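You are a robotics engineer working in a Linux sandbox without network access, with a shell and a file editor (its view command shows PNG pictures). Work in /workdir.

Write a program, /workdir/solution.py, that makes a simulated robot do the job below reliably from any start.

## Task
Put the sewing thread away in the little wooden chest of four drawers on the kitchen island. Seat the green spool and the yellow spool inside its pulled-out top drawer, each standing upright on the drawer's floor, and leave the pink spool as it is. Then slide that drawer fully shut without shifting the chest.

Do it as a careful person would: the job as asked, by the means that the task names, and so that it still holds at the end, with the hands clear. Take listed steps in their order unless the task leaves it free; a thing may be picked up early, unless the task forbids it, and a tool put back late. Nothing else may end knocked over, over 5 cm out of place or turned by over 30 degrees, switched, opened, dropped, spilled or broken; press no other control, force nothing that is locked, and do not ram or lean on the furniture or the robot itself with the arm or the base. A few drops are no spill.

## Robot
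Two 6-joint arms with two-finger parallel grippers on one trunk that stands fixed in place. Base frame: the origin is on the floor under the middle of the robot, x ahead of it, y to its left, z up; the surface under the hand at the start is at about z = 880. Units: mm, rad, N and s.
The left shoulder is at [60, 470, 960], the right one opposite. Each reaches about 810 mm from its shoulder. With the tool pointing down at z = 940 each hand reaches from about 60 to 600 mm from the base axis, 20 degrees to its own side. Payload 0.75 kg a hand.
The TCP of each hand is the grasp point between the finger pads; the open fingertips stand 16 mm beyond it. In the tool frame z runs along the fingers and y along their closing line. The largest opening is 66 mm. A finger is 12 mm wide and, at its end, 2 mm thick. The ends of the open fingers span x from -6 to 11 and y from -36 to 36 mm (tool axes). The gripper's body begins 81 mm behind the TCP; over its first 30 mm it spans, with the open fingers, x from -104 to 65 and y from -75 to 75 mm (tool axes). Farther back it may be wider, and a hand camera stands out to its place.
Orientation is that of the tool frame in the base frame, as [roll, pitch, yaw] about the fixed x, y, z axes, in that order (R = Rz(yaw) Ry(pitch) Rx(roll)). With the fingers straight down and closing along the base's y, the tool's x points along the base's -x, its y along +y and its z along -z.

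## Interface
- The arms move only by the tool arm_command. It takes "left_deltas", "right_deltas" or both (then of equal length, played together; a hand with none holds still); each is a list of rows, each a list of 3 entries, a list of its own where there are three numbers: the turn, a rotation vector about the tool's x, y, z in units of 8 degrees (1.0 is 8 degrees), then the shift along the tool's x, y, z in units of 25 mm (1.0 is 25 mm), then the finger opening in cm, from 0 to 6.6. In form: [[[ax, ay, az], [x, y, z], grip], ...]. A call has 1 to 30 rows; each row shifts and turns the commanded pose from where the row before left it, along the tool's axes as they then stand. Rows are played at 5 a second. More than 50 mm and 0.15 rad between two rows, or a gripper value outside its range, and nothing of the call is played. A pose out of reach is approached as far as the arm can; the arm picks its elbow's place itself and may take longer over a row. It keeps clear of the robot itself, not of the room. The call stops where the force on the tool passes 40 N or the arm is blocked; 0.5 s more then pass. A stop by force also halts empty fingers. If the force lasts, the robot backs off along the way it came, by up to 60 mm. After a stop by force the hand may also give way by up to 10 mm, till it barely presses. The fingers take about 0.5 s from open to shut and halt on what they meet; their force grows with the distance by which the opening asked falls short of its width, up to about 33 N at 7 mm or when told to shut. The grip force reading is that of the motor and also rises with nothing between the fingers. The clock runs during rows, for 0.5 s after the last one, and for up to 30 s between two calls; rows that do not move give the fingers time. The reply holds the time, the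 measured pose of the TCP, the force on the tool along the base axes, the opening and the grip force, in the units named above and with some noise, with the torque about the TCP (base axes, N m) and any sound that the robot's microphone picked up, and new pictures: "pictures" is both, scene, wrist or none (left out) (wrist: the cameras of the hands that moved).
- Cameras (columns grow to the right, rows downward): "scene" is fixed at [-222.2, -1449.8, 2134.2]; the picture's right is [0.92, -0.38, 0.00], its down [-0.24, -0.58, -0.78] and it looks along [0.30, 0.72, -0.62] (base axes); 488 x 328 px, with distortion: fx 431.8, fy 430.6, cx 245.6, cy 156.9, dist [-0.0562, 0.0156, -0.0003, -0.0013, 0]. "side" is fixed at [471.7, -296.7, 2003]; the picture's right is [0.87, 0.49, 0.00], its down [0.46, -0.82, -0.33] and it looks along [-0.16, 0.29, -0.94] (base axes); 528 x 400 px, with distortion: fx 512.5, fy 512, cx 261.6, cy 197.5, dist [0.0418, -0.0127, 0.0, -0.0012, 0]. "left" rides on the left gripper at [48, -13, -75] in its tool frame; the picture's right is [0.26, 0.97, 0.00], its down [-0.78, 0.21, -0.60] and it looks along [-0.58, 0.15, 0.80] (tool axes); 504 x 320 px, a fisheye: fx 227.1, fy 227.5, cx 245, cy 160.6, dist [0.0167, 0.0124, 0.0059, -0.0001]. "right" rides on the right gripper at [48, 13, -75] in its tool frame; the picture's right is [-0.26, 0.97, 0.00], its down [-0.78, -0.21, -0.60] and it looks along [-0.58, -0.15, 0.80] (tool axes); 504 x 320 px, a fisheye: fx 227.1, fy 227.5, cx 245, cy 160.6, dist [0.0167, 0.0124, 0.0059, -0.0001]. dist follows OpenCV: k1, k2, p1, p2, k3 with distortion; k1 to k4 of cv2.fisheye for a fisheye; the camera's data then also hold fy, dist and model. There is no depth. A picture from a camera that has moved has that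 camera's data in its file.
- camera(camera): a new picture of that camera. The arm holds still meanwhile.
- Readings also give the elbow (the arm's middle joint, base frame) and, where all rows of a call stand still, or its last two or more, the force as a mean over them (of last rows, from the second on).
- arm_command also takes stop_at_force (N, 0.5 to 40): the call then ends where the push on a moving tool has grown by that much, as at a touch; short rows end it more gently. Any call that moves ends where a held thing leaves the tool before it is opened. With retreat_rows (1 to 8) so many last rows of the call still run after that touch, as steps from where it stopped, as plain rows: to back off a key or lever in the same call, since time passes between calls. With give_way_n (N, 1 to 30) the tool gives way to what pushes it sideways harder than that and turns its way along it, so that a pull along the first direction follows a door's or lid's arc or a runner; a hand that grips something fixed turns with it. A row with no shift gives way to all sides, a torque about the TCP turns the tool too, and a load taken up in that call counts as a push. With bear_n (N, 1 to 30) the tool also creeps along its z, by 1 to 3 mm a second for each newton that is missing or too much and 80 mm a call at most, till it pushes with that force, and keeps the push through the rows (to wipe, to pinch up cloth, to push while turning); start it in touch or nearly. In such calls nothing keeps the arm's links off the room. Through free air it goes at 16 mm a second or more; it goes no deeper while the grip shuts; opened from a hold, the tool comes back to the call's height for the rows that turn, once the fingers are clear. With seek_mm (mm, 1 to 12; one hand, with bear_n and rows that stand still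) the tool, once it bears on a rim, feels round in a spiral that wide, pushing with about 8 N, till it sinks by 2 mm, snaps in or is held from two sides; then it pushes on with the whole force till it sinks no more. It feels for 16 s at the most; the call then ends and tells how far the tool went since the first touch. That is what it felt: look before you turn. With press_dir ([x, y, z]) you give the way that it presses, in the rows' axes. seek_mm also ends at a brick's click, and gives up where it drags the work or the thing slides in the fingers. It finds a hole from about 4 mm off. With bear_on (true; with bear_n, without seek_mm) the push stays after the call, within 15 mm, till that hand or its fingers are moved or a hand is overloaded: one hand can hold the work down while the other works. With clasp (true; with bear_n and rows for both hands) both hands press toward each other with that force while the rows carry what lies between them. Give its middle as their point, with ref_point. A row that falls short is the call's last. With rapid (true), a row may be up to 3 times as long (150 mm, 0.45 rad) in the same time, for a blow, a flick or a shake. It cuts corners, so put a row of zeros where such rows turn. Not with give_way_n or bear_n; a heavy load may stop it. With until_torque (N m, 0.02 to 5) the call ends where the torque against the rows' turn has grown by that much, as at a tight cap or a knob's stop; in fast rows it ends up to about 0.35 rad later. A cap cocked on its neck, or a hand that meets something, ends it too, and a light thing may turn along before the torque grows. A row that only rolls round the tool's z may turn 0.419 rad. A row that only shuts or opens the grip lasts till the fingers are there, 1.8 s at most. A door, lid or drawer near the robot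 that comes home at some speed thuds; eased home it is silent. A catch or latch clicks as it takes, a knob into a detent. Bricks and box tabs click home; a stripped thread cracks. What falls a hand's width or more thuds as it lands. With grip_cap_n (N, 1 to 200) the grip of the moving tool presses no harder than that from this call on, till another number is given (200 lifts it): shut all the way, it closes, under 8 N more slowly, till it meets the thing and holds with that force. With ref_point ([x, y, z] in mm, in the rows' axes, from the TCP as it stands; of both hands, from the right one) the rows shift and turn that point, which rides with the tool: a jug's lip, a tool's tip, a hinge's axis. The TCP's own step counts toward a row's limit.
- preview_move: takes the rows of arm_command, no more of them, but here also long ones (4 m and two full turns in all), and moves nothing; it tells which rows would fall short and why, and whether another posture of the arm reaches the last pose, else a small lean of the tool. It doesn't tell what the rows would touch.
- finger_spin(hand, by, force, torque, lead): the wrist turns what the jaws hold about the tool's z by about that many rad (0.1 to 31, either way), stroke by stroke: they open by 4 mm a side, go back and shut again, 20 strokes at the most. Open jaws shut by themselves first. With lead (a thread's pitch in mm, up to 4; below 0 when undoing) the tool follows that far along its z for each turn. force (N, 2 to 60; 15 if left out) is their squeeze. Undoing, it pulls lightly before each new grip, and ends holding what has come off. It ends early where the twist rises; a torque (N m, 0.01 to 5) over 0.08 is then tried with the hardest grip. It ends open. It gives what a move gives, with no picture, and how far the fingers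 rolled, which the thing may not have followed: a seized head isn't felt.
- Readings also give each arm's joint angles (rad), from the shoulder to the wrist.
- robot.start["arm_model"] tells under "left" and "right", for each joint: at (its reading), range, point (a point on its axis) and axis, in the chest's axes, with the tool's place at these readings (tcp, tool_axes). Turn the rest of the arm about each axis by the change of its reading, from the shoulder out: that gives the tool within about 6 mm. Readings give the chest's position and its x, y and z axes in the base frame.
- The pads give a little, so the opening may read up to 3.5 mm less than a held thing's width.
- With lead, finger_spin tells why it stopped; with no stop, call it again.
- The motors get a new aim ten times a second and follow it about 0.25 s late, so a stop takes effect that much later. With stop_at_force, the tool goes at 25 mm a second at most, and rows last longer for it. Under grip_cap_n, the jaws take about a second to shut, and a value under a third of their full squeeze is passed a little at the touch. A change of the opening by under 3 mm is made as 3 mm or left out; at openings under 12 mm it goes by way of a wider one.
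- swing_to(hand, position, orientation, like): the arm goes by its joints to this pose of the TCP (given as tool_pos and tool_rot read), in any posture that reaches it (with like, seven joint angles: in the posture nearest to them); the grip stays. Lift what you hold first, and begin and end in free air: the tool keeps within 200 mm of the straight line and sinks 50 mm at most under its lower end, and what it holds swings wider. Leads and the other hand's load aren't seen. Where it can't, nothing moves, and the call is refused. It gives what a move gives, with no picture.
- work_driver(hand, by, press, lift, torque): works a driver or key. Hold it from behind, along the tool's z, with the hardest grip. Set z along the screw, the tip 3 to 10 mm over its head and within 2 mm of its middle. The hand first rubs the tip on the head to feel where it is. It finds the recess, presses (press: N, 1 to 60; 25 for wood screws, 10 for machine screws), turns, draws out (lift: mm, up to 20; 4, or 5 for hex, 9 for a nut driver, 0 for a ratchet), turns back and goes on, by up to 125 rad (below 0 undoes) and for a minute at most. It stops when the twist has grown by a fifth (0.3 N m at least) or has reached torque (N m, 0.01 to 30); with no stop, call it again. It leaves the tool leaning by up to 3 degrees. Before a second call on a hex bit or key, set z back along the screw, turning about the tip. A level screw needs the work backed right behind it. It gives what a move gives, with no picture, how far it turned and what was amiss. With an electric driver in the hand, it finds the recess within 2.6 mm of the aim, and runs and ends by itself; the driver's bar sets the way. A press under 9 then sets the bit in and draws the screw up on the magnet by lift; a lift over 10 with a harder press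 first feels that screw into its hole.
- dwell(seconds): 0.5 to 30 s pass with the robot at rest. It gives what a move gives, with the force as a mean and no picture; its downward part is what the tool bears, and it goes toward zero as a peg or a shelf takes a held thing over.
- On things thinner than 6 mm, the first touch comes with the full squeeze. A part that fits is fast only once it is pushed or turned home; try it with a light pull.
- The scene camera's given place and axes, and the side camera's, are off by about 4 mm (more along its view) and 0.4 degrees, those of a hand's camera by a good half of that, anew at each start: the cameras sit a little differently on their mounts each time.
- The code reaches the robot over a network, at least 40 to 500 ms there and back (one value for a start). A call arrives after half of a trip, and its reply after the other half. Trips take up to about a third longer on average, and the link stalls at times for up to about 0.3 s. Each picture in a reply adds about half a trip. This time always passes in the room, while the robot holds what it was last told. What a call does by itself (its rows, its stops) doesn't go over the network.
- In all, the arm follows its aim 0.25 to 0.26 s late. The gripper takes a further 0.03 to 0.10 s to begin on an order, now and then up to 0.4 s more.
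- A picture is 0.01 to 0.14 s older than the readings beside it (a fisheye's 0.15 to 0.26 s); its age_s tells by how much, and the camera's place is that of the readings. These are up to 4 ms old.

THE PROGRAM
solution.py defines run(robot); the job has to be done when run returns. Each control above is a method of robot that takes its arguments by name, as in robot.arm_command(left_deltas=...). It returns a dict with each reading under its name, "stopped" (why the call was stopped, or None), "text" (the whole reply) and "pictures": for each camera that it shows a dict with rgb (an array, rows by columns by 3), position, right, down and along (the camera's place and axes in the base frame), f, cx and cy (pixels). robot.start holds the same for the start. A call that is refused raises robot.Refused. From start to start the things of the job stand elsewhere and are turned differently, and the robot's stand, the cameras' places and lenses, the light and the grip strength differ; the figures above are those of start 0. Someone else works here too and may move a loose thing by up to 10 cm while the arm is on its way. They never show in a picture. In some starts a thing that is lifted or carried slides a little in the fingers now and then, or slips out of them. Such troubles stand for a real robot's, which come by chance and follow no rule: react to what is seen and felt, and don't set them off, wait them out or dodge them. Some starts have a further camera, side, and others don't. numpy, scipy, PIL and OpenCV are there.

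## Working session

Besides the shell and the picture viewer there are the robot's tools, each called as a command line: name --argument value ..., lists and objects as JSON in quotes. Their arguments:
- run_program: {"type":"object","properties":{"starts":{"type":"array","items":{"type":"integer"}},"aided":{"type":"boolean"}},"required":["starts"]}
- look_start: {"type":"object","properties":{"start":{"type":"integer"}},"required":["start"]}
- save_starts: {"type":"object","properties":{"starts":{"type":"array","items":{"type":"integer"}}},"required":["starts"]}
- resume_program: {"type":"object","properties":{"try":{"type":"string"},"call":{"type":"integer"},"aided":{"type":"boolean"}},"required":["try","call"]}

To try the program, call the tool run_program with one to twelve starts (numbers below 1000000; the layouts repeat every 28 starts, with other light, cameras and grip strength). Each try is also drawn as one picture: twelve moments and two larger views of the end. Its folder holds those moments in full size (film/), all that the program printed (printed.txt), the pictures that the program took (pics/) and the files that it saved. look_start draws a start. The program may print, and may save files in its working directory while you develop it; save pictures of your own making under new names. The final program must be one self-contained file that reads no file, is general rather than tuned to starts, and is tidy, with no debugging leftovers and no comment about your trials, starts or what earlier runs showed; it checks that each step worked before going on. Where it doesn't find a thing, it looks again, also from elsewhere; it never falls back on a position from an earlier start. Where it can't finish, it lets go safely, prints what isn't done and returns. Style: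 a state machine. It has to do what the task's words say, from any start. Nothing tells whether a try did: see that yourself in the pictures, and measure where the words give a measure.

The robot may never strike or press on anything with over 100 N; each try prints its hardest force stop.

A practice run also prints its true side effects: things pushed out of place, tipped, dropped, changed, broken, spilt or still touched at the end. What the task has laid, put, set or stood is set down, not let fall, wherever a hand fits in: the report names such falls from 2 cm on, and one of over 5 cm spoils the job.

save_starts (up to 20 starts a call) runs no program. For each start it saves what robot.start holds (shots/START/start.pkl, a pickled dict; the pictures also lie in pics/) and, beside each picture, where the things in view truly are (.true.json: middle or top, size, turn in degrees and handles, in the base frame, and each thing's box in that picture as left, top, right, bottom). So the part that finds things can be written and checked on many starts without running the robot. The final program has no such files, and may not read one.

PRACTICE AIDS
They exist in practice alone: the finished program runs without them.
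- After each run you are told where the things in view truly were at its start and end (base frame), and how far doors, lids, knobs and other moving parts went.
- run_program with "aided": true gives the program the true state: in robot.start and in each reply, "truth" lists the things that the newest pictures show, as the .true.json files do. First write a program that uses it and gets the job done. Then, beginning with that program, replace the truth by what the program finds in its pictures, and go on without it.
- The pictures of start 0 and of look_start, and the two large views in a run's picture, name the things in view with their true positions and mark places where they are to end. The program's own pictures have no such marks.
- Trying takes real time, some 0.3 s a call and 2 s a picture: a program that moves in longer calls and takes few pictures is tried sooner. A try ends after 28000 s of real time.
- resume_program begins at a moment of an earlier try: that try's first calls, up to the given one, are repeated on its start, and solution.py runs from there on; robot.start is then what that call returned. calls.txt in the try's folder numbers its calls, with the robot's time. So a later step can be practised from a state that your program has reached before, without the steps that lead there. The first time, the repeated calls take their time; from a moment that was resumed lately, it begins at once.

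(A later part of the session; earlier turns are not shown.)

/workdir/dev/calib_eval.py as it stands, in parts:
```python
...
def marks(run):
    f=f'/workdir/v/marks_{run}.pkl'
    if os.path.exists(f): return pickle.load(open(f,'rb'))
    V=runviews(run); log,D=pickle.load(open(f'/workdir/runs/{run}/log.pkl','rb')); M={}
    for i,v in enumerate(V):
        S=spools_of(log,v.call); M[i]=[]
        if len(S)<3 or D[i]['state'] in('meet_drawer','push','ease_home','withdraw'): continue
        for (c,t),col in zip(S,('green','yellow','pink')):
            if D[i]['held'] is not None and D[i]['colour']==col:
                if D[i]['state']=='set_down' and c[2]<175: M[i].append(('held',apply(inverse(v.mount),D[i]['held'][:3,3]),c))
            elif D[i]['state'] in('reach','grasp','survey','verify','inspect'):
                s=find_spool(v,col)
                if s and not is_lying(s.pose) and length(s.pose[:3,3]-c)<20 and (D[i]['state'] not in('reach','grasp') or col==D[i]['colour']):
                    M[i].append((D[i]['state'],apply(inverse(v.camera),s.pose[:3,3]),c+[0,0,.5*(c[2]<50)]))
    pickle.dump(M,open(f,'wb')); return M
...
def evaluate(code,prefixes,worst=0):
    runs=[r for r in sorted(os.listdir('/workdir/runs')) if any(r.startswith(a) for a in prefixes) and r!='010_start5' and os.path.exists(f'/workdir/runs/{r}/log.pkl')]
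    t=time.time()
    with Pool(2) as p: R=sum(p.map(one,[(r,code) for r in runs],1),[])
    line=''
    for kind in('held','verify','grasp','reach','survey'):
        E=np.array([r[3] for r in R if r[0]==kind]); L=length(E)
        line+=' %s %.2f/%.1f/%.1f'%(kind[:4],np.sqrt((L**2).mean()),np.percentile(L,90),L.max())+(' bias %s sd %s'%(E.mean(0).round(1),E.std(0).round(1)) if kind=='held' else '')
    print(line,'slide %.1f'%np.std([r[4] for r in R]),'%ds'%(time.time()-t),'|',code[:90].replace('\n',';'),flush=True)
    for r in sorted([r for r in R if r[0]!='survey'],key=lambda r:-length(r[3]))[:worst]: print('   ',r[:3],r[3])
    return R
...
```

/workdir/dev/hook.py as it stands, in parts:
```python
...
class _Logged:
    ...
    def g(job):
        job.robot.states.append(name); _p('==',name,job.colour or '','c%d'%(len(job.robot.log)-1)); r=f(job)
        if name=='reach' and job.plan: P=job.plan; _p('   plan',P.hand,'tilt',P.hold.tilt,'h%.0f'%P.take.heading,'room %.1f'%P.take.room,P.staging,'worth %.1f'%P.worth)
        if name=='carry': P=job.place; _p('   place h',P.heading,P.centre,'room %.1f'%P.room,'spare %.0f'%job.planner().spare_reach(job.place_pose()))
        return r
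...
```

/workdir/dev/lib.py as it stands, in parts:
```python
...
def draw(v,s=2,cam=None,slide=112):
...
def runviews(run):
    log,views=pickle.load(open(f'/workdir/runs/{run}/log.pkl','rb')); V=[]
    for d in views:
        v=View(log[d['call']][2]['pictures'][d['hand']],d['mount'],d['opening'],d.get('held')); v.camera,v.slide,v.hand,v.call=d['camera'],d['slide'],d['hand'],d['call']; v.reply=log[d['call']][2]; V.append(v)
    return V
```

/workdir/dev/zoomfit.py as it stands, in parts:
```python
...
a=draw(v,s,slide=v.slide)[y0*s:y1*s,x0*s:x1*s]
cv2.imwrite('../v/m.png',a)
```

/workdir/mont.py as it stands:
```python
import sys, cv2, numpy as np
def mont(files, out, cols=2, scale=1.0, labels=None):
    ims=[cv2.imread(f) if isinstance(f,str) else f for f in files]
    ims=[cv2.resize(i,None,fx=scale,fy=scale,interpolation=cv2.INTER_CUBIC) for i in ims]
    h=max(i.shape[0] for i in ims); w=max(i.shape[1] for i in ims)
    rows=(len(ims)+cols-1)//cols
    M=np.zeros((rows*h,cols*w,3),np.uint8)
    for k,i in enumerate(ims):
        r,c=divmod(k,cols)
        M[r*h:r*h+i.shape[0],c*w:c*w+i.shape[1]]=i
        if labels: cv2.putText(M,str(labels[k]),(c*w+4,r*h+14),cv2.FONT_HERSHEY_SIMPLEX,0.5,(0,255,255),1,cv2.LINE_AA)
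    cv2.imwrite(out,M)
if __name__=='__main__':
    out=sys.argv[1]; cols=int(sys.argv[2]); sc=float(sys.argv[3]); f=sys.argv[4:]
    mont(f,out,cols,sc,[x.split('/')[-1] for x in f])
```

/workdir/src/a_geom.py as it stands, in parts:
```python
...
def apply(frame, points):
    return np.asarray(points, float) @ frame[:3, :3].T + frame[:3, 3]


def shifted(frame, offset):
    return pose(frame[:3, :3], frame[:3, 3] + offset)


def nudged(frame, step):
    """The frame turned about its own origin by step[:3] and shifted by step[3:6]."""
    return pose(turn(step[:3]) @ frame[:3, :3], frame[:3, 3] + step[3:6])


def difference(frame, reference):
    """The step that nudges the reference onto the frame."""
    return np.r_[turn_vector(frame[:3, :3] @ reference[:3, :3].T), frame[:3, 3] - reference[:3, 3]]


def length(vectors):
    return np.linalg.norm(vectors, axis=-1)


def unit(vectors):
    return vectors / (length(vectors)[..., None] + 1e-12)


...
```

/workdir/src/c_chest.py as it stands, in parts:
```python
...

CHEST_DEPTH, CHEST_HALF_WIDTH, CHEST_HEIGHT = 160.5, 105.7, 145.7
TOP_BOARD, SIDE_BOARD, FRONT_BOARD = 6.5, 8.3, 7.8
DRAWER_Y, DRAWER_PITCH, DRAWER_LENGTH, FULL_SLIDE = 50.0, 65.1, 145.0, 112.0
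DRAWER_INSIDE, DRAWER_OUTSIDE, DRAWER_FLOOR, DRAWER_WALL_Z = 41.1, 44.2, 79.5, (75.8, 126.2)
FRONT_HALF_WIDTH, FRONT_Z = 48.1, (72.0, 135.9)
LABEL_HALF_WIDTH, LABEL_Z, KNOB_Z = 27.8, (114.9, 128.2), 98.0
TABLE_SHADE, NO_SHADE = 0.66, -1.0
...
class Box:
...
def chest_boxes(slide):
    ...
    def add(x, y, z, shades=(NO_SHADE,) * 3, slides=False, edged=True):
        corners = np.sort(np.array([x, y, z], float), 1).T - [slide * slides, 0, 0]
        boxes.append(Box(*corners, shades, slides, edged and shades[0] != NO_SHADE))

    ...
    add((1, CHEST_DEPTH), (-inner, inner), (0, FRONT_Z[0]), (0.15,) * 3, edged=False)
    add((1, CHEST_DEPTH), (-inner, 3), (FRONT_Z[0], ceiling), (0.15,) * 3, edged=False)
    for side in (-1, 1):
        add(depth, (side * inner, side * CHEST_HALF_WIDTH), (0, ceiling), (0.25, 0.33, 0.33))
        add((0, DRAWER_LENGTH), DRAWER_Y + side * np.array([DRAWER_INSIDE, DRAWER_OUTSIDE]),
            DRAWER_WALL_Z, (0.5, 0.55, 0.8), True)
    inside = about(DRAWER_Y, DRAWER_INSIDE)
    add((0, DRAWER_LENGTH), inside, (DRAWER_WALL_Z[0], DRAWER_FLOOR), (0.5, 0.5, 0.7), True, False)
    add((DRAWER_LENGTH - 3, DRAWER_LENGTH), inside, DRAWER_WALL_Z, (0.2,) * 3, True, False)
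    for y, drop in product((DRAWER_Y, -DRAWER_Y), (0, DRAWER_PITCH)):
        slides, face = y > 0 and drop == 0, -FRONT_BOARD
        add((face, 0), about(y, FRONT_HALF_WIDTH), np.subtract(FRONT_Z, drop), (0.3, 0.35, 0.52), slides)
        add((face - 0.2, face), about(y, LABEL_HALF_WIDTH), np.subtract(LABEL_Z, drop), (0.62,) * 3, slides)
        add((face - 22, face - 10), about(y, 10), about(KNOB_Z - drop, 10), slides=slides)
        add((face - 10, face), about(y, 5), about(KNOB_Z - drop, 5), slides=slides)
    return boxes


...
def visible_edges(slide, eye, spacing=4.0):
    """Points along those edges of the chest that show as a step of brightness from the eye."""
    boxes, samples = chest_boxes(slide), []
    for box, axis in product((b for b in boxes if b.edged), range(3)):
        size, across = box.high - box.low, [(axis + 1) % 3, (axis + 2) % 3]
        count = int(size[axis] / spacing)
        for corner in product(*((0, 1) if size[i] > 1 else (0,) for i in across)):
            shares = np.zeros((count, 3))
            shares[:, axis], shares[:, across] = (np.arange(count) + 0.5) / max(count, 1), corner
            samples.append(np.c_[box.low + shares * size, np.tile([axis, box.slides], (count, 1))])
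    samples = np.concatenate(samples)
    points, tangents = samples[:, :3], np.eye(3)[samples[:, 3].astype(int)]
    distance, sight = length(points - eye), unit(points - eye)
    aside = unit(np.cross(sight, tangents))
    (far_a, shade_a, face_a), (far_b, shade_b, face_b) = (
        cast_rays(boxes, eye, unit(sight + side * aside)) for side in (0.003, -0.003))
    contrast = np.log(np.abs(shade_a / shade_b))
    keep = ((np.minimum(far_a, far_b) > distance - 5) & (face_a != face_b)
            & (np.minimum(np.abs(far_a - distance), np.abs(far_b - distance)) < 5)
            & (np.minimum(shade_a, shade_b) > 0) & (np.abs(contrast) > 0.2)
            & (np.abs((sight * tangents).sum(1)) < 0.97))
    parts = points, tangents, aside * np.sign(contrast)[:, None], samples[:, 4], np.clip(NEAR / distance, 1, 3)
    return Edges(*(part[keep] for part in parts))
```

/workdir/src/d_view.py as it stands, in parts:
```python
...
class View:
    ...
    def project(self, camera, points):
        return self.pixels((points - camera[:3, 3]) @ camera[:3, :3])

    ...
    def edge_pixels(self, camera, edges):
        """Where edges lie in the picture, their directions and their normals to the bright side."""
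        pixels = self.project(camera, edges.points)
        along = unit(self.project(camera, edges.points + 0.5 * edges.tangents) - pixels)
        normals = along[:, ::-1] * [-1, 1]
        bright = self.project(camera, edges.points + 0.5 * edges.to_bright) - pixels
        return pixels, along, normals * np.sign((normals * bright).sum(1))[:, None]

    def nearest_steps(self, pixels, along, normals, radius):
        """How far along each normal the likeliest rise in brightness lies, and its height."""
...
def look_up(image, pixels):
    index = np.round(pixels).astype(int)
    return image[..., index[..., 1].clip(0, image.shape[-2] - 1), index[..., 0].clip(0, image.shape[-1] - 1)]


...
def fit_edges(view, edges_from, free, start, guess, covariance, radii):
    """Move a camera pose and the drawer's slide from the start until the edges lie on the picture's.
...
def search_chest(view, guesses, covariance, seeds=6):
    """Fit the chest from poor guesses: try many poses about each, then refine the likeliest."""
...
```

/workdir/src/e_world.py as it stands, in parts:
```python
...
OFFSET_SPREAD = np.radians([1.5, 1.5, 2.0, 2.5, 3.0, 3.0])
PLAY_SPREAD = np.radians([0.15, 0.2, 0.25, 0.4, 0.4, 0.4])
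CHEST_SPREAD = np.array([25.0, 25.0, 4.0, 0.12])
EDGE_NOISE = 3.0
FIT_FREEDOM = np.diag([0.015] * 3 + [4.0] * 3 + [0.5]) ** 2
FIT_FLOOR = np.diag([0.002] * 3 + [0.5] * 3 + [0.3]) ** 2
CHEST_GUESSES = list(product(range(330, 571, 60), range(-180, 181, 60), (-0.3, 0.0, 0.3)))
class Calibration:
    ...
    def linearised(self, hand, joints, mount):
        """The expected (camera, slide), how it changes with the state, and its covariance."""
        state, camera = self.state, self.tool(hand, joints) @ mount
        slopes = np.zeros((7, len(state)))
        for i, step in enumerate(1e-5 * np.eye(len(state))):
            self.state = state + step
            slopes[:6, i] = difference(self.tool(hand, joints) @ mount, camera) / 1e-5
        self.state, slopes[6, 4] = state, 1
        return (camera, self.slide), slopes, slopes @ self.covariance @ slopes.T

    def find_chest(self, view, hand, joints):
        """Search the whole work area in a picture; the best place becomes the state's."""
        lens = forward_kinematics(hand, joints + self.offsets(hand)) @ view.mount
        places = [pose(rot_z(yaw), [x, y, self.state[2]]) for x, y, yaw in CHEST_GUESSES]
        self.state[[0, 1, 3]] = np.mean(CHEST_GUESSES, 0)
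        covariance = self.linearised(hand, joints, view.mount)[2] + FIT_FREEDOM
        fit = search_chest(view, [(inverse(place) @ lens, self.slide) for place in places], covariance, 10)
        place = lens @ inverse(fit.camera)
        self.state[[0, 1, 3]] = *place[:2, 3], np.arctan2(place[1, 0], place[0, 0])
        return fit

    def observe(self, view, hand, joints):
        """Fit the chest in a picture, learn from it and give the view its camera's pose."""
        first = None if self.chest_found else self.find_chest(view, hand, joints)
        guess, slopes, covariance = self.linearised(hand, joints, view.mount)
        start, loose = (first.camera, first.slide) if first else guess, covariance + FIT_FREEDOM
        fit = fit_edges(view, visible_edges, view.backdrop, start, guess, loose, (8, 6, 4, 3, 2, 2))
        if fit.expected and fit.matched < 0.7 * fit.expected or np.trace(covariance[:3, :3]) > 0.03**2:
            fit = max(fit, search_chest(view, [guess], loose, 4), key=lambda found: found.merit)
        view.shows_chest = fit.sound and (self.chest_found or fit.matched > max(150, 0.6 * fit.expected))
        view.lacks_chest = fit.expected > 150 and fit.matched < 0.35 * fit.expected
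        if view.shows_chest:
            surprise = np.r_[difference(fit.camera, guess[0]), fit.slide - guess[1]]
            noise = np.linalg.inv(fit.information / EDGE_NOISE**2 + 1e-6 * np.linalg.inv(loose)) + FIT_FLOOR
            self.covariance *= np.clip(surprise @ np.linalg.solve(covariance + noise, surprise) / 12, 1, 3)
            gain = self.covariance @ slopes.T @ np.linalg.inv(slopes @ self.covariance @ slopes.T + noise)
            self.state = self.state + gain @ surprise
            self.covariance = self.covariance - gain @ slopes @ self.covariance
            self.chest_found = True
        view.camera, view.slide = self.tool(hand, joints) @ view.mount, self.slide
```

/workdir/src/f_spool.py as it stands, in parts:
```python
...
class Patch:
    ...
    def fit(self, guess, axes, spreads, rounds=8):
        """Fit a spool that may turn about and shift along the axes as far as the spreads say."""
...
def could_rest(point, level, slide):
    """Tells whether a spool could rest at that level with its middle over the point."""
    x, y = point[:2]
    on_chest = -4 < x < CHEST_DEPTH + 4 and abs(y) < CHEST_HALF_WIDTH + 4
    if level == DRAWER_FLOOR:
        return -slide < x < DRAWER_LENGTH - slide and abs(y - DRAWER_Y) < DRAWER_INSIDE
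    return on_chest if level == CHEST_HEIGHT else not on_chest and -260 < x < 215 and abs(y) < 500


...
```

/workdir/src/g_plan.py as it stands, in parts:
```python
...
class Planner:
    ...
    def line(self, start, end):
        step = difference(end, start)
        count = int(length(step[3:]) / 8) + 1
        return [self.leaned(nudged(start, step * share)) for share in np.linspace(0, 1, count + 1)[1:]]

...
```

```bash
cd /workdir/dev && sed -i 's/with Pool(2) as p: R=sum(p.map(one,\[(r,code)/with Pool(2,maxtasksperchild=1) as p: R=sum(p.map(one,[(r,code)/' calib_eval.py; export OMP_NUM_THREADS=1 OPENBLAS_NUM_THREADS=1; V='exec(open("var1.py").read());'; python3 calib_eval.py 010,011 "$V FREE=FREE*.01" "$V FREE=FREE*.01;PLAY_SPREAD=PLAY_SPREAD*1.5" "$V FREE=FREE*.01;PLAY_SPREAD=PLAY_SPREAD*.6" "$V FREE=FREE*.01;visible_edges=no_table_edges" "$V FREE=FREE*.01;NEAR=140" "$V FREE=FREE*.01;NEAR=300" | sed 's/exec(open("var1.py").read());//'
```

```text
 held 2.36/2.9/7.7 bias [ 0.4 -0.5  1.4] sd [1.1 1.  1.1] veri 2.20/3.5/5.7 gras 3.06/4.6/8.2 reac 5.42/8.4/18.1 surv 3.07/4.6/9.3 slide 0.9 82s |  FREE=FREE*.01
 held 2.07/2.7/5.6 bias [ 0.2 -0.4  1.4] sd [0.8 0.9 0.9] veri 2.08/3.3/5.8 gras 2.26/3.3/4.9 reac 5.06/6.6/18.7 surv 2.56/3.7/7.8 slide 0.9 84s |  FREE=FREE*.01;PLAY_SPREAD=PLAY_SPREAD*1.5
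 held 2.17/3.2/5.3 bias [ 0.3 -0.5  1.4] sd [0.9 0.9 0.9] veri 2.15/3.5/5.5 gras 2.95/4.8/7.0 reac 5.64/10.5/17.7 surv 2.99/4.4/8.8 slide 1.1 83s |  FREE=FREE*.01;PLAY_SPREAD=PLAY_SPREAD*.6
 held 2.06/2.7/5.6 bias [ 0.2 -0.5  1.4] sd [0.8 0.9 0.9] veri 2.06/3.3/5.7 gras 2.93/4.6/7.1 reac 5.19/8.1/17.9 surv 2.89/4.0/10.2 slide 0.9 71s |  FREE=FREE*.01;visible_edges=no_table_edges
 held 2.07/2.7/5.6 bias [ 0.4 -0.5  1.3] sd [0.7 0.9 0.9] veri 2.13/3.3/5.4 gras 3.04/4.6/8.3 reac 5.42/8.6/18.2 surv 3.07/4.6/9.3 slide 0.8 102s |  FREE=FREE*.01;NEAR=140
 held 2.29/2.8/7.0 bias [ 0.4 -0.4  1.4] sd [1. 1. 1.] veri 2.19/3.4/5.4 gras 2.70/4.3/6.4 reac 5.26/8.2/17.8 surv 3.07/4.7/9.3 slide 0.8 62s |  FREE=FREE*.01;NEAR=300
```

```bash
cd /workdir && python3 - <<'EOF'
p='src/c_chest.py'; s=open(p).read()
s=s.replace('''    """Points along those edges of the chest that show as a step of brightness from the eye."""
''','''    """Points along those edges of the chest that show as a step of brightness from the eye.

    The lowest are left out, as they vanish in the chest's shadow on the table.
    """
''')
s=s.replace('''            & (np.abs((sight * tangents).sum(1)) < 0.97))''','''            & (np.abs((sight * tangents).sum(1)) < 0.97) & (points[:, 2] > 8))''')
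open(p,'w').write(s)
p='src/e_world.py'; s=open(p).read()
s=s.replace('[0.15, 0.2, 0.25, 0.4, 0.4, 0.4]','[0.22, 0.3, 0.38, 0.6, 0.6, 0.6]')
s=s.replace('FIT_FREEDOM = np.diag([0.015] * 3 + [4.0] * 3 + [0.5]) ** 2\n','')
s=s.replace('EDGE_NOISE = 3.0','EDGE_NOISE, SURPRISE_COST = 3.0, 3.0')
s=s.replace('return (camera, self.slide), slopes, slopes @ self.covariance @ slopes.T','return (camera, self.slide), slopes, slopes @ self.covariance @ slopes.T + FIT_FLOOR')
s=s.replace('view.mount)[2] + FIT_FREEDOM','view.mount)[2]')
a=s.index('        first = None if self.chest_found'); b=s.index('        view.camera, view.slide')
s=s[:a]+'''        first = None if self.chest_found else self.find_chest(view, hand, joints)
        guess, slopes, covariance = self.linearised(hand, joints, view.mount)

        def surprise(fit):
            return np.r_[difference(fit.camera, guess[0]), fit.slide - guess[1]]

        def worth(fit):
            return fit.merit - SURPRISE_COST * surprise(fit) @ np.linalg.solve(covariance, surprise(fit))

        start = (first.camera, first.slide) if first else guess
        best = fit_edges(view, visible_edges, view.backdrop, start, guess, covariance, (8, 6, 4, 3, 2, 2))
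        if best.matched < 0.7 * best.expected or np.trace(covariance[:3, :3]) > 0.03**2:
            best = max(best, search_chest(view, [guess], covariance, 4), key=worth)
        enough = self.chest_found or best.matched > max(150, 0.6 * best.expected)
        view.shows_chest = best.sound and enough and worth(best) > -20
        view.lacks_chest = best.expected > 150 and best.matched < 0.35 * best.expected
        if view.shows_chest:
            noise = np.linalg.inv(best.information / EDGE_NOISE**2 + 1e-6 * np.linalg.inv(covariance))
            gain = self.covariance @ slopes.T @ np.linalg.inv(covariance + noise)
            self.state = self.state + gain @ surprise(best)
            self.covariance = self.covariance - gain @ slopes @ self.covariance
            self.chest_found = True
'''+s[b:]
open(p,'w').write(s)
p='src/f_spool.py'; s=open(p).read()
s=s.replace('-260 < x < 215','-170 < x < 215')
open(p,'w').write(s)
EOF
cd dev; export OMP_NUM_THREADS=1 OPENBLAS_NUM_THREADS=1; W=6 python3 calib_eval.py 010,011 'pass'; python3 calib_eval.py 010,011 'PLAY_SPREAD=PLAY_SPREAD*1.4' 'EDGE_NOISE=2' 'NEAR=150'
```

```text
 held 2.53/3.9/7.3 bias [ 0.1 -0.4  1.5] sd [1.4 1.  1.1] veri 2.12/3.2/5.6 gras 2.79/3.9/6.6 reac 5.07/6.6/18.1 surv 2.88/3.9/10.3 slide 1.0 86s | pass
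    ('reach', '011_start4', 4) [-14.69 -10.6    0.  ]
    ('reach', '010_start2', 4) [ 9.82 -9.28  0.  ]
    ('reach', '011_start6', 4) [ 0.72 -8.08  0.  ]
    ('held', '011_start8', 10) [-4.39 -2.19  5.35]
    ('held', '011_start8', 9) [-5.14 -2.62  4.17]
    ('reach', '011_start6', 5) [ 2.3  -6.22  0.  ]
 held 2.36/3.4/5.9 bias [ 0.1 -0.4  1.5] sd [1.1 0.9 1. ] veri 2.08/3.2/5.8 gras 2.76/4.1/5.5 reac 4.97/6.0/18.5 surv 2.74/4.0/8.2 slide 0.9 108s | PLAY_SPREAD=PLAY_SPREAD*1.4
 held 2.37/3.5/6.1 bias [ 0.1 -0.4  1.5] sd [1.2 0.9 1. ] veri 2.12/3.3/6.0 gras 2.63/3.6/7.9 reac 5.09/6.5/18.5 surv 2.89/4.0/10.2 slide 1.0 92s | EDGE_NOISE=2
 held 2.53/4.0/7.2 bias [ 0.2 -0.5  1.5] sd [1.4 0.9 1.1] veri 2.14/3.2/5.5 gras 2.73/4.1/5.9 reac 5.12/6.6/18.2 surv 2.88/3.9/10.3 slide 1.0 113s | NEAR=150
```

```bash
cd /workdir/dev && cat > t32.py <<'EOF'
from lib import *
from calib_eval import marks
run=sys.argv[1]; V=runviews(run); M=marks(run); ims=[]
for i in map(int,sys.argv[2:]):
    v=V[i]; _,p,c=M[i][0]; c=c+[0,0,1]
    cam=shifted(v.camera,c-apply(v.camera,p)); J=np.zeros((7,7)); r=cam[:3,3]-c
    J[:3,:3]=np.eye(3)*.02; J[3:6,:3]=np.cross(np.eye(3),r).T*.02; J[3:6,3:6]=np.eye(3)*.2; J[6,6]=.3
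    f=search_chest(v,[(cam,112.)],J@J.T,6); g=fit_edges(v,visible_edges,v.backdrop,(v.camera,v.slide),(v.camera,v.slide),np.diag([.01]*3+[3]*3+[1])**2,(3,2,2))
    print(i,'true',f.matched,f.expected,apply(f.camera,p)-c,'free',g.matched,g.expected,apply(g.camera,p)-c,g.slide,np.degrees(difference(g.camera,f.camera)[:3]))
    v.rgb=np.clip((v.rgb/255)**.7*255,0,255); im=draw(v,3,f.camera,112)
    e=visible_edges(112,f.camera[:3,3]); px,al,no=v.edge_pixels(f.camera,e); k=look_up(v.backdrop,px)>0
    for u,n in zip(px[k][::2],no[k][::2]): cv2.line(im,tuple(np.round((u+.5)*3).astype(int)),tuple(np.round((u+.5+2*n)*3).astype(int)),(255,255,0),1)
    ims.append(im[:480])
cv2.imwrite('../v/m.png',np.vstack(ims))
EOF
python3 t32.py 011_start8 9 10
```

```text
9 true 124 181 [ 0.04 -0.09 -0.03] free 136 196 [-4.71 -2.33  2.52] 110.66994019820389 [0.02 0.01 1.24]
10 true 100 157 [ 0.02 -0.15  0.14] free 127 169 [-0.23 -1.59  3.13] 109.93860563262248 [0.97 1.62 0.62]
```

View /workdir/v/m.png

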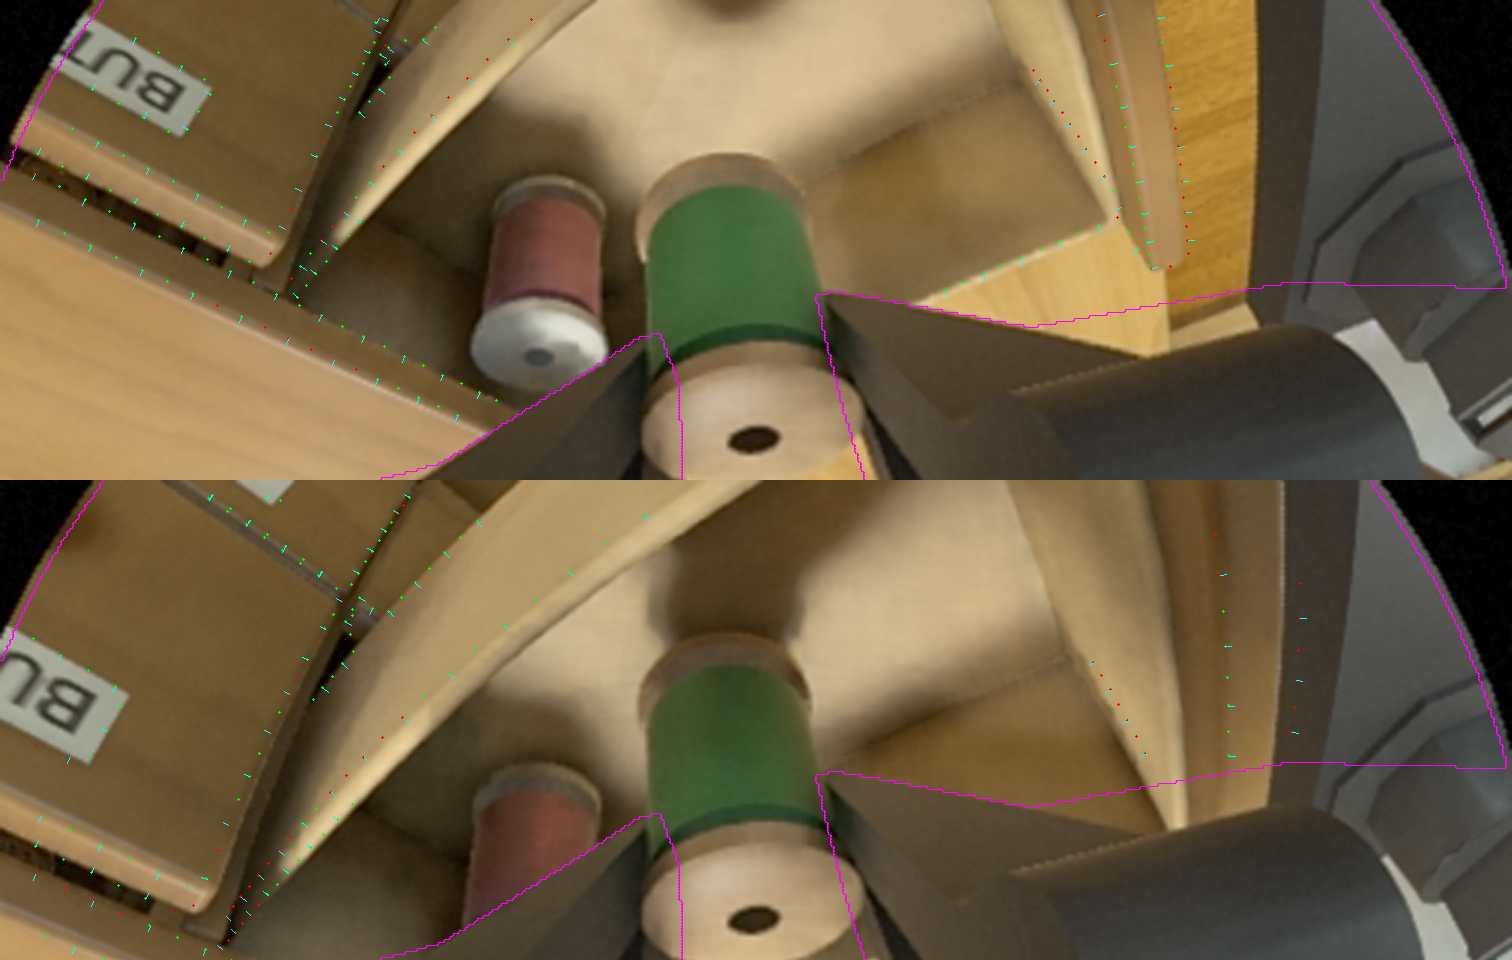

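```bash
cd /workdir && python3 - <<'EOF'
p='src/c_chest.py'; s=open(p).read()
s=s.replace('''    add((DRAWER_LENGTH - 3, DRAWER_LENGTH), inside, DRAWER_WALL_Z, (0.2,) * 3, True, False)
''','''    add((0, END_WALL), inside, DRAWER_WALL_Z, (0.55, 0.55, 0.8), True)
    add((DRAWER_LENGTH - END_WALL, DRAWER_LENGTH), inside, DRAWER_WALL_Z, (0.2,) * 3, True, False)
''').replace('TOP_BOARD, SIDE_BOARD, FRONT_BOARD = 6.5, 8.3, 7.8','TOP_BOARD, SIDE_BOARD, FRONT_BOARD, END_WALL = 6.5, 8.3, 7.8, 3.0')
open(p,'w').write(s)
EOF
cat > dev/bundle.py <<'EOF'
import lib,os
from lib import *
from calib_eval import marks
from multiprocessing import Pool
NAMES=['CHEST_DEPTH','CHEST_HALF_WIDTH','CHEST_HEIGHT','TOP_BOARD','SIDE_BOARD','FRONT_BOARD','END_WALL','DRAWER_Y','DRAWER_PITCH','FULL_SLIDE','DRAWER_INSIDE','DRAWER_OUTSIDE','DRAWER_WALL_Z:0','DRAWER_WALL_Z:1','FRONT_HALF_WIDTH','FRONT_Z:0','FRONT_Z:1','LABEL_HALF_WIDTH','LABEL_Z:0','LABEL_Z:1']
def get(): return np.array([lib.__dict__[n.split(':')[0]][int(n[-1])] if ':' in n else lib.__dict__[n] for n in NAMES])
def put(x):
    for n,v in zip(NAMES,x):
        if ':' in n: t=list(lib.__dict__[n[:-2]]); t[int(n[-1])]=v; lib.__dict__[n[:-2]]=tuple(t)
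        else: lib.__dict__[n]=v
def view_system(a):
    k,cam,x,radius=a; v,M=VS[k]; put(x); E=lambda:visible_edges(lib.FULL_SLIDE,cam[:3,3])
    e=E(); px,al,no=v.edge_pixels(cam,e); sh=look_up(v.backdrop,px)>0
    if sh.sum()<60: return None
    off,h=v.nearest_steps(px[sh],al[sh],(no*e.coarseness[:,None])[sh],radius)
    J=[((v.project(nudged(cam,s),e.points)-px)*no).sum(1)/s.sum() for s in np.diag([1e-4]*3+[1e-2]*3)]
    from scipy.spatial import cKDTree
    for d in np.eye(len(x))*.002:
        put(x+d); P=E().points; dist,j=cKDTree(P).query(e.points); Q=np.where((dist<.02)[:,None],P[j],e.points)
        J.append(((v.project(cam,Q)-px)*no).sum(1)/.002)
    J=(np.stack(J)/e.coarseness).T[sh]; w=np.minimum(h/.1,1)/(1+(off/(.4*radius))**2)**2/9
    A=J.T@(J*w[:,None]); b=J.T@(w*off)
    for kind,p,c in M:
        q=apply(cam,p); r=q-cam[:3,3]; ray=unit(r); W=(np.eye(3)-np.outer(ray,ray))/(.7+length(r)/300)**2+np.outer(ray,ray)/(2. if kind=='held' else 30)**2
        G=np.c_[np.cross(np.eye(3),r).T,np.eye(3)]; A[:6,:6]+=G.T@W@G; b[:6]+=G.T@W@(c-q)
    A[:6,:6]+=np.diag([1/.03]*3+[1/8]*3)**2
    return A,b,((abs(off)<.9)&(h>.04)).sum(),sh.sum()
VS=[]
for run in sorted(os.listdir('/workdir/runs')):
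    if run[:3] in('010','011') and run!='010_start5':
        V=runviews(run); M=marks(run); n=0
        for i,v in enumerate(V):
            kinds={m[0] for m in M[i]}; n=n+1 if 'held' in kinds else n
            if kinds&{'verify','inspect','survey'} or 'held' in kinds and n%2 and n<14: VS.append((v,M[i]))
print(len(VS)); x=get(); x0=x.copy(); cams=[v.camera for v,_ in VS]
for radius in (4,3,3,2,2,2):
    with Pool(2) as p: S=p.map(view_system,[(k,c,x,radius) for k,c in enumerate(cams)])
    H=np.eye(len(x))/2**2; g=(x0-x)/2**2
    for s in filter(None,S):
        A,b=s[:2]; K=A[6:,:6]@np.linalg.inv(A[:6,:6]); H+=A[6:,6:]-K@A[:6,6:]; g+=b[6:]-K@b[:6]
    dx=np.linalg.solve(H,g); x=x+dx
    for k,s in enumerate(S):
        if s: A,b=s[:2]; cams[k]=nudged(cams[k],np.linalg.solve(A[:6,:6],b[:6]-A[:6,6:]@dx))
    print(radius,sum(s[2] for s in S if s)/sum(s[3] for s in S if s),abs(dx).max(),flush=True)
print({n:(round(float(a),1),round(float(b),1)) for n,a,b in zip(NAMES,x0,x)})
pickle.dump((x,cams),open('../v/bundle.pkl','wb'))
EOF
cd dev; export OMP_NUM_THREADS=1 OPENBLAS_NUM_THREADS=1; time python3 bundle.py
```

```text
140
4 0.7150665185140694 1.07648593201635
3 0.7686638705811863 0.14041936531878046
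3 0.776486137394491 0.15780510670076153
2 0.7812546476694726 0.32613174804698797
2 0.7759484609878311 0.23690403785064226
2 0.7730048494282464 0.1626602546597633
{'CHEST_DEPTH': (160.5, 160.2), 'CHEST_HALF_WIDTH': (105.7, 105.9), 'CHEST_HEIGHT': (145.7, 144.8), 'TOP_BOARD': (6.5, 6.7), 'SIDE_BOARD': (8.3, 8.7), 'FRONT_BOARD': (7.8, 8.1), 'END_WALL': (3.0, 2.5), 'DRAWER_Y': (50.0, 49.8), 'DRAWER_PITCH': (65.1, 65.3), 'FULL_SLIDE': (112.0, 112.3), 'DRAWER_INSIDE': (41.1, 41.1), 'DRAWER_OUTSIDE': (44.2, 43.9), 'DRAWER_WALL_Z:0': (75.8, 75.4), 'DRAWER_WALL_Z:1': (126.2, 125.8), 'FRONT_HALF_WIDTH': (48.1, 48.4), 'FRONT_Z:0': (72.0, 70.7), 'FRONT_Z:1': (135.9, 134.6), 'LABEL_HALF_WIDTH': (27.8, 27.6), 'LABEL_Z:0': (114.9, 114.0), 'LABEL_Z:1': (128.2, 127.1)}
real	2m59.336s
user	5m48.046s
sys	0m1.265s
```

```bash
cd /workdir && ls . src dev runs && wc -l src/*.py && cat src/a_geom.py src/b_arm.py src/c_chest.py
```

```text
.:
build.py
dev
mont.py
pics
runs
shots
solution.py
src
start0
tr.sh
truth.py
v

dev:
base.py
bundle.py
calib_eval.py
chestfit.py
ex1.py
ex2.py
ex3.py
exp1.py
exp2.py
exp3.py
hook.py
layouts.py
lib.py
reg.py
replay.py
t1.py
t10.py
t11.py
t12.py
t13.py
t14.py
t15.py
t16.py
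t17.py
t18.py
t19.py
t2.py
t20.py
t21.py
t22.py
t23.py
t24.py
t25.py
t26.py
t27.py
t28.py
t29.py
t3.py
t30.py
t31.py
t32.py
t4.py
t5.py
t6.py
t7.py
t8.py
t9.py
var1.py
zoom.py
zoomfit.py

runs:
003_start1
004_start6
005_start11
005_start12
005_start14
005_start19
005_start25
005_start26
006_start11
007_start11
008_start11
008_start12
009_start11
010_start0
010_start1
010_start2
010_start5
011_start10
011_start3
011_start4
011_start5
011_start6
011_start7
011_start8
011_start9

src:
a_geom.py
b_arm.py
c_chest.py
d_view.py
e_world.py
f_spool.py
g_plan.py
h_rig.py
i_job.py
   78 src/a_geom.py
   61 src/b_arm.py
  102 src/c_chest.py
  168 src/d_view.py
  106 src/e_world.py
  170 src/f_spool.py
  220 src/g_plan.py
   95 src/h_rig.py
  400 src/i_job.py
 1400 total
"""Seat the green and the yellow spool in the chest's open drawer, then slide the drawer shut.

The hand cameras do all the measuring. A model of the chest's edges is fitted to each picture,
which tells where the hand truly is; a filter learns the arms' joint offsets from that. Unless a
name says otherwise, places are in the chest's frame: its origin is on the table under the middle
of the chest's front, x points into the chest, y to the left and z up. Units are mm, rad and N.
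"""
from collections import Counter
from dataclasses import dataclass
from itertools import product

import cv2
import numpy as np
from scipy.ndimage import center_of_mass, map_coordinates
from scipy.spatial.transform import Rotation

# ------------------------------------------------------------------------------------ geometry

UP = np.array([0.0, 0.0, 1.0])


def turn(vector):
    return Rotation.from_rotvec(vector).as_matrix()


def turn_vector(matrix):
    return Rotation.from_matrix(matrix).as_rotvec()


def rot_y(angle):
    c, s = np.cos(angle), np.sin(angle)
    return np.array([[c, 0, s], [0, 1, 0], [-s, 0, c]])


def rot_z(angle):
    c, s = np.cos(angle), np.sin(angle)
    return np.array([[c, -s, 0], [s, c, 0], [0, 0, 1]])


def pose(rotation, position):
    matrix = np.eye(4)
    matrix[:3, :3], matrix[:3, 3] = rotation, position
    return matrix


def inverse(frame):
    return pose(frame[:3, :3].T, -frame[:3, :3].T @ frame[:3, 3])


def apply(frame, points):
    return np.asarray(points, float) @ frame[:3, :3].T + frame[:3, 3]


def shifted(frame, offset):
    return pose(frame[:3, :3], frame[:3, 3] + offset)


def nudged(frame, step):
    """The frame turned about its own origin by step[:3] and shifted by step[3:6]."""
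    return pose(turn(step[:3]) @ frame[:3, :3], frame[:3, 3] + step[3:6])


def difference(frame, reference):
    """The step that nudges the reference onto the frame."""
    return np.r_[turn_vector(frame[:3, :3] @ reference[:3, :3].T), frame[:3, 3] - reference[:3, 3]]


def length(vectors):
    return np.linalg.norm(vectors, axis=-1)


def unit(vectors):
    return vectors / (length(vectors)[..., None] + 1e-12)


def leaning(heading, tilt):
    """Tool axes with the fingers tilted from straight down toward a heading (both in degrees)."""
    return rot_z(np.radians(heading)) @ rot_y(np.pi - np.radians(tilt))
# ------------------------------------------------------------------------- the arms and the hands

HANDS = ("left", "right")
SHOULDERS = {"left": np.array([60.0, 470.0, 960.0]), "right": np.array([60.0, -470.0, 960.0])}
UPPER_ARM, FOREARM, WRIST_TO_TCP, ELBOW_KINK = 305.85, 300.0, 200.0, 0.196
FULL_STRETCH = 580.0
JOINT_RANGES = np.array([[-2.9, -1.6, 0.2, -2.9, 0.25, -2.9], [2.9, 1.15, 2.6, 2.9, 2.08, 2.9]])
FULLY_OPEN = 66.0

# Cross-sections of a finger: z, least and most x, inner and outer y from the jaw's face.
FINGER = np.array([[16.2, 0, 9, 0, 2.5], [0, -6, 12, 0, 9.5], [-21, -13.5, 16.5, 2, 18],
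                   [-53, -25, 34, 4, 28], [-81, -20, 34, 5, 30]])
# Rail, camera, camera bracket and wrist, as the opposite corners of boxes in the tool frame.
HAND_BODY = np.array([[[-25, -75, -108], [27, 75, -81]], [[25, -35, -100], [65, 35, -72]],
                      [[-106, -25, -148], [-25, 25, -103]], [[-40, -40, -240], [40, 40, -108]]])
BODY_MARGIN = 6.0


def forward_kinematics(hand, joints):
    """The tool's pose in the base frame."""
    axes = rot_z(joints[0])
    wrist = SHOULDERS[hand] + UPPER_ARM * (axes @ rot_y(joints[1] + ELBOW_KINK))[:, 2]
    axes = axes @ rot_y(joints[1] + joints[2])
    wrist = wrist + FOREARM * axes[:, 2]
    axes = axes @ rot_z(joints[3]) @ rot_y(joints[4]) @ rot_z(joints[5])
    return pose(axes, wrist + WRIST_TO_TCP * axes[:, 2])


def inverse_kinematics(hand, tool):
    """The joint angles, elbow up, for a tool pose in the base frame, or as near to it as can be."""
    wrist = tool[:3, 3] - WRIST_TO_TCP * tool[:3, 2] - SHOULDERS[hand]
    span = min(length(wrist), UPPER_ARM + FOREARM - 1)
    waist, slope = np.arctan2(wrist[1], wrist[0]), np.arctan2(length(wrist[:2]), wrist[2])
    upper = slope - np.arccos((UPPER_ARM**2 + span**2 - FOREARM**2) / (2 * UPPER_ARM * span))
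    fore = slope + np.arccos((FOREARM**2 + span**2 - UPPER_ARM**2) / (2 * FOREARM * span))
    rest = (rot_z(waist) @ rot_y(fore)).T @ tool[:3, :3]
    return np.array([waist, upper - ELBOW_KINK, fore - upper + ELBOW_KINK,
                     np.arctan2(rest[1, 2], rest[0, 2]), np.arccos(np.clip(rest[2, 2], -1, 1)),
                     np.arctan2(rest[2, 1], -rest[2, 0])])


def finger_outline(opening, spacing=5.0):
    """The corners of both fingers' cross-sections, as [finger, section, corner, xyz]."""
    z = np.linspace(FINGER[0, 0], FINGER[-1, 0], int((FINGER[0, 0] - FINGER[-1, 0]) / spacing) + 1)
    x0, x1, y0, y1 = (np.interp(-z, -FINGER[:, 0], FINGER[:, i]) for i in range(1, 5))
    corners = np.stack([np.c_[x, y + opening / 2, z] for x in (x0, x1) for y in (y0, y1)], 1)
    return np.stack([corners, corners * [1, -1, 1]])


def body_points(spacing=22.0):
    """Points on the surface of the hand's body, with a margin for what lies between them."""
    points = []
    for low, high in HAND_BODY:
        counts = np.ceil((high - low) / spacing).astype(int) + 1
        grid = np.array(list(product(*(np.linspace(0, 1, n) for n in counts))))
        grid = grid[np.isin(grid[:, :2], (0, 1)).any(1) | (grid[:, 2] == 1)]
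        points.append(low - BODY_MARGIN + grid * (high - low + 2 * BODY_MARGIN))
    return np.concatenate(points)


BODY_POINTS = body_points()
# ------------------------------------------------------------------------------ the chest's shape

CHEST_DEPTH, CHEST_HALF_WIDTH, CHEST_HEIGHT = 160.5, 105.7, 145.7
TOP_BOARD, SIDE_BOARD, FRONT_BOARD, END_WALL = 6.5, 8.3, 7.8, 3.0
DRAWER_Y, DRAWER_PITCH, DRAWER_LENGTH, FULL_SLIDE = 50.0, 65.1, 145.0, 112.0
DRAWER_INSIDE, DRAWER_OUTSIDE, DRAWER_FLOOR, DRAWER_WALL_Z = 41.1, 44.2, 79.5, (75.8, 126.2)
FRONT_HALF_WIDTH, FRONT_Z = 48.1, (72.0, 135.9)
LABEL_HALF_WIDTH, LABEL_Z, KNOB_Z = 27.8, (114.9, 128.2), 98.0
TABLE_SHADE, NO_SHADE = 0.66, -1.0
NEAR = 200.0


@dataclass
class Box:
    low: np.ndarray
    high: np.ndarray
    shades: tuple  # how bright its front, its sides and its top look
    slides: bool
    edged: bool


def chest_boxes(slide):
    """The chest's parts, with the thread drawer pulled out by the given length."""
    boxes = []

    def add(x, y, z, shades=(NO_SHADE,) * 3, slides=False, edged=True):
        corners = np.sort(np.array([x, y, z], float), 1).T - [slide * slides, 0, 0]
        boxes.append(Box(*corners, shades, slides, edged and shades[0] != NO_SHADE))

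    def about(middle, half):
        return middle - half, middle + half

    depth, inner, ceiling = (0, CHEST_DEPTH), CHEST_HALF_WIDTH - SIDE_BOARD, CHEST_HEIGHT - TOP_BOARD
    add(depth, about(0, CHEST_HALF_WIDTH), (ceiling, CHEST_HEIGHT), (0.25, 0.33, 0.62))
    add((1, CHEST_DEPTH), (-inner, inner), (0, FRONT_Z[0]), (0.15,) * 3, edged=False)
    add((1, CHEST_DEPTH), (-inner, 3), (FRONT_Z[0], ceiling), (0.15,) * 3, edged=False)
    for side in (-1, 1):
        add(depth, (side * inner, side * CHEST_HALF_WIDTH), (0, ceiling), (0.25, 0.33, 0.33))
        add((0, DRAWER_LENGTH), DRAWER_Y + side * np.array([DRAWER_INSIDE, DRAWER_OUTSIDE]),
            DRAWER_WALL_Z, (0.5, 0.55, 0.8), True)
    inside = about(DRAWER_Y, DRAWER_INSIDE)
    add((0, DRAWER_LENGTH), inside, (DRAWER_WALL_Z[0], DRAWER_FLOOR), (0.5, 0.5, 0.7), True, False)
    add((0, END_WALL), inside, DRAWER_WALL_Z, (0.55, 0.55, 0.8), True)
    add((DRAWER_LENGTH - END_WALL, DRAWER_LENGTH), inside, DRAWER_WALL_Z, (0.2,) * 3, True, False)
    for y, drop in product((DRAWER_Y, -DRAWER_Y), (0, DRAWER_PITCH)):
        slides, face = y > 0 and drop == 0, -FRONT_BOARD
        add((face, 0), about(y, FRONT_HALF_WIDTH), np.subtract(FRONT_Z, drop), (0.3, 0.35, 0.52), slides)
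        add((face - 0.2, face), about(y, LABEL_HALF_WIDTH), np.subtract(LABEL_Z, drop), (0.62,) * 3, slides)
        add((face - 22, face - 10), about(y, 10), about(KNOB_Z - drop, 10), slides=slides)
        add((face - 10, face), about(y, 5), about(KNOB_Z - drop, 5), slides=slides)
    return boxes


def cast_rays(boxes, origin, directions):
    """For each ray: how far it goes, and the shade and the number of the face that it meets."""
    low, high = np.array([b.low for b in boxes]), np.array([b.high for b in boxes])
    steps = 1 / np.where(np.abs(directions) < 1e-9, 1e-9, directions)[:, None, :]
    first, second = (low - origin) * steps, (high - origin) * steps
    entries = np.minimum(first, second)
    entry, leave = entries.max(2), np.maximum(first, second).min(2)
    distances = np.where((entry < leave) & (entry > 0), entry, np.inf)
    rays, nearest = np.arange(len(directions)), distances.argmin(1)
    axis, distance = entries[rays, nearest].argmax(1), distances[rays, nearest]
    met, shades = np.isfinite(distance), np.array([b.shades for b in boxes])[nearest, axis]
    return distance, np.where(met, shades, TABLE_SHADE), np.where(met, 3 * nearest + axis, -1)


@dataclass
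class Edges:
    points: np.ndarray
    tangents: np.ndarray
    to_bright: np.ndarray
    slides: np.ndarray
    coarseness: np.ndarray  # near edges are matched more loosely, as the model's faults show larger


def visible_edges(slide, eye, spacing=4.0):
    """Points along those edges of the chest that show as a step of brightness from the eye.

    The lowest are left out, as they vanish in the chest's shadow on the table.
    """
    boxes, samples = chest_boxes(slide), []
    for box, axis in product((b for b in boxes if b.edged), range(3)):
        size, across = box.high - box.low, [(axis + 1) % 3, (axis + 2) % 3]
        count = int(size[axis] / spacing)
        for corner in product(*((0, 1) if size[i] > 1 else (0,) for i in across)):
            shares = np.zeros((count, 3))
            shares[:, axis], shares[:, across] = (np.arange(count) + 0.5) / max(count, 1), corner
            samples.append(np.c_[box.low + shares * size, np.tile([axis, box.slides], (count, 1))])
    samples = np.concatenate(samples)
    points, tangents = samples[:, :3], np.eye(3)[samples[:, 3].astype(int)]
    distance, sight = length(points - eye), unit(points - eye)
    aside = unit(np.cross(sight, tangents))
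    (far_a, shade_a, face_a), (far_b, shade_b, face_b) = (
        cast_rays(boxes, eye, unit(sight + side * aside)) for side in (0.003, -0.003))
    contrast = np.log(np.abs(shade_a / shade_b))
    keep = ((np.minimum(far_a, far_b) > distance - 5) & (face_a != face_b)
            & (np.minimum(np.abs(far_a - distance), np.abs(far_b - distance)) < 5)
            & (np.minimum(shade_a, shade_b) > 0) & (np.abs(contrast) > 0.2)
            & (np.abs((sight * tangents).sum(1)) < 0.97) & (points[:, 2] > 8))
    parts = points, tangents, aside * np.sign(contrast)[:, None], samples[:, 4], np.clip(NEAR / distance, 1, 3)
    return Edges(*(part[keep] for part in parts))
```

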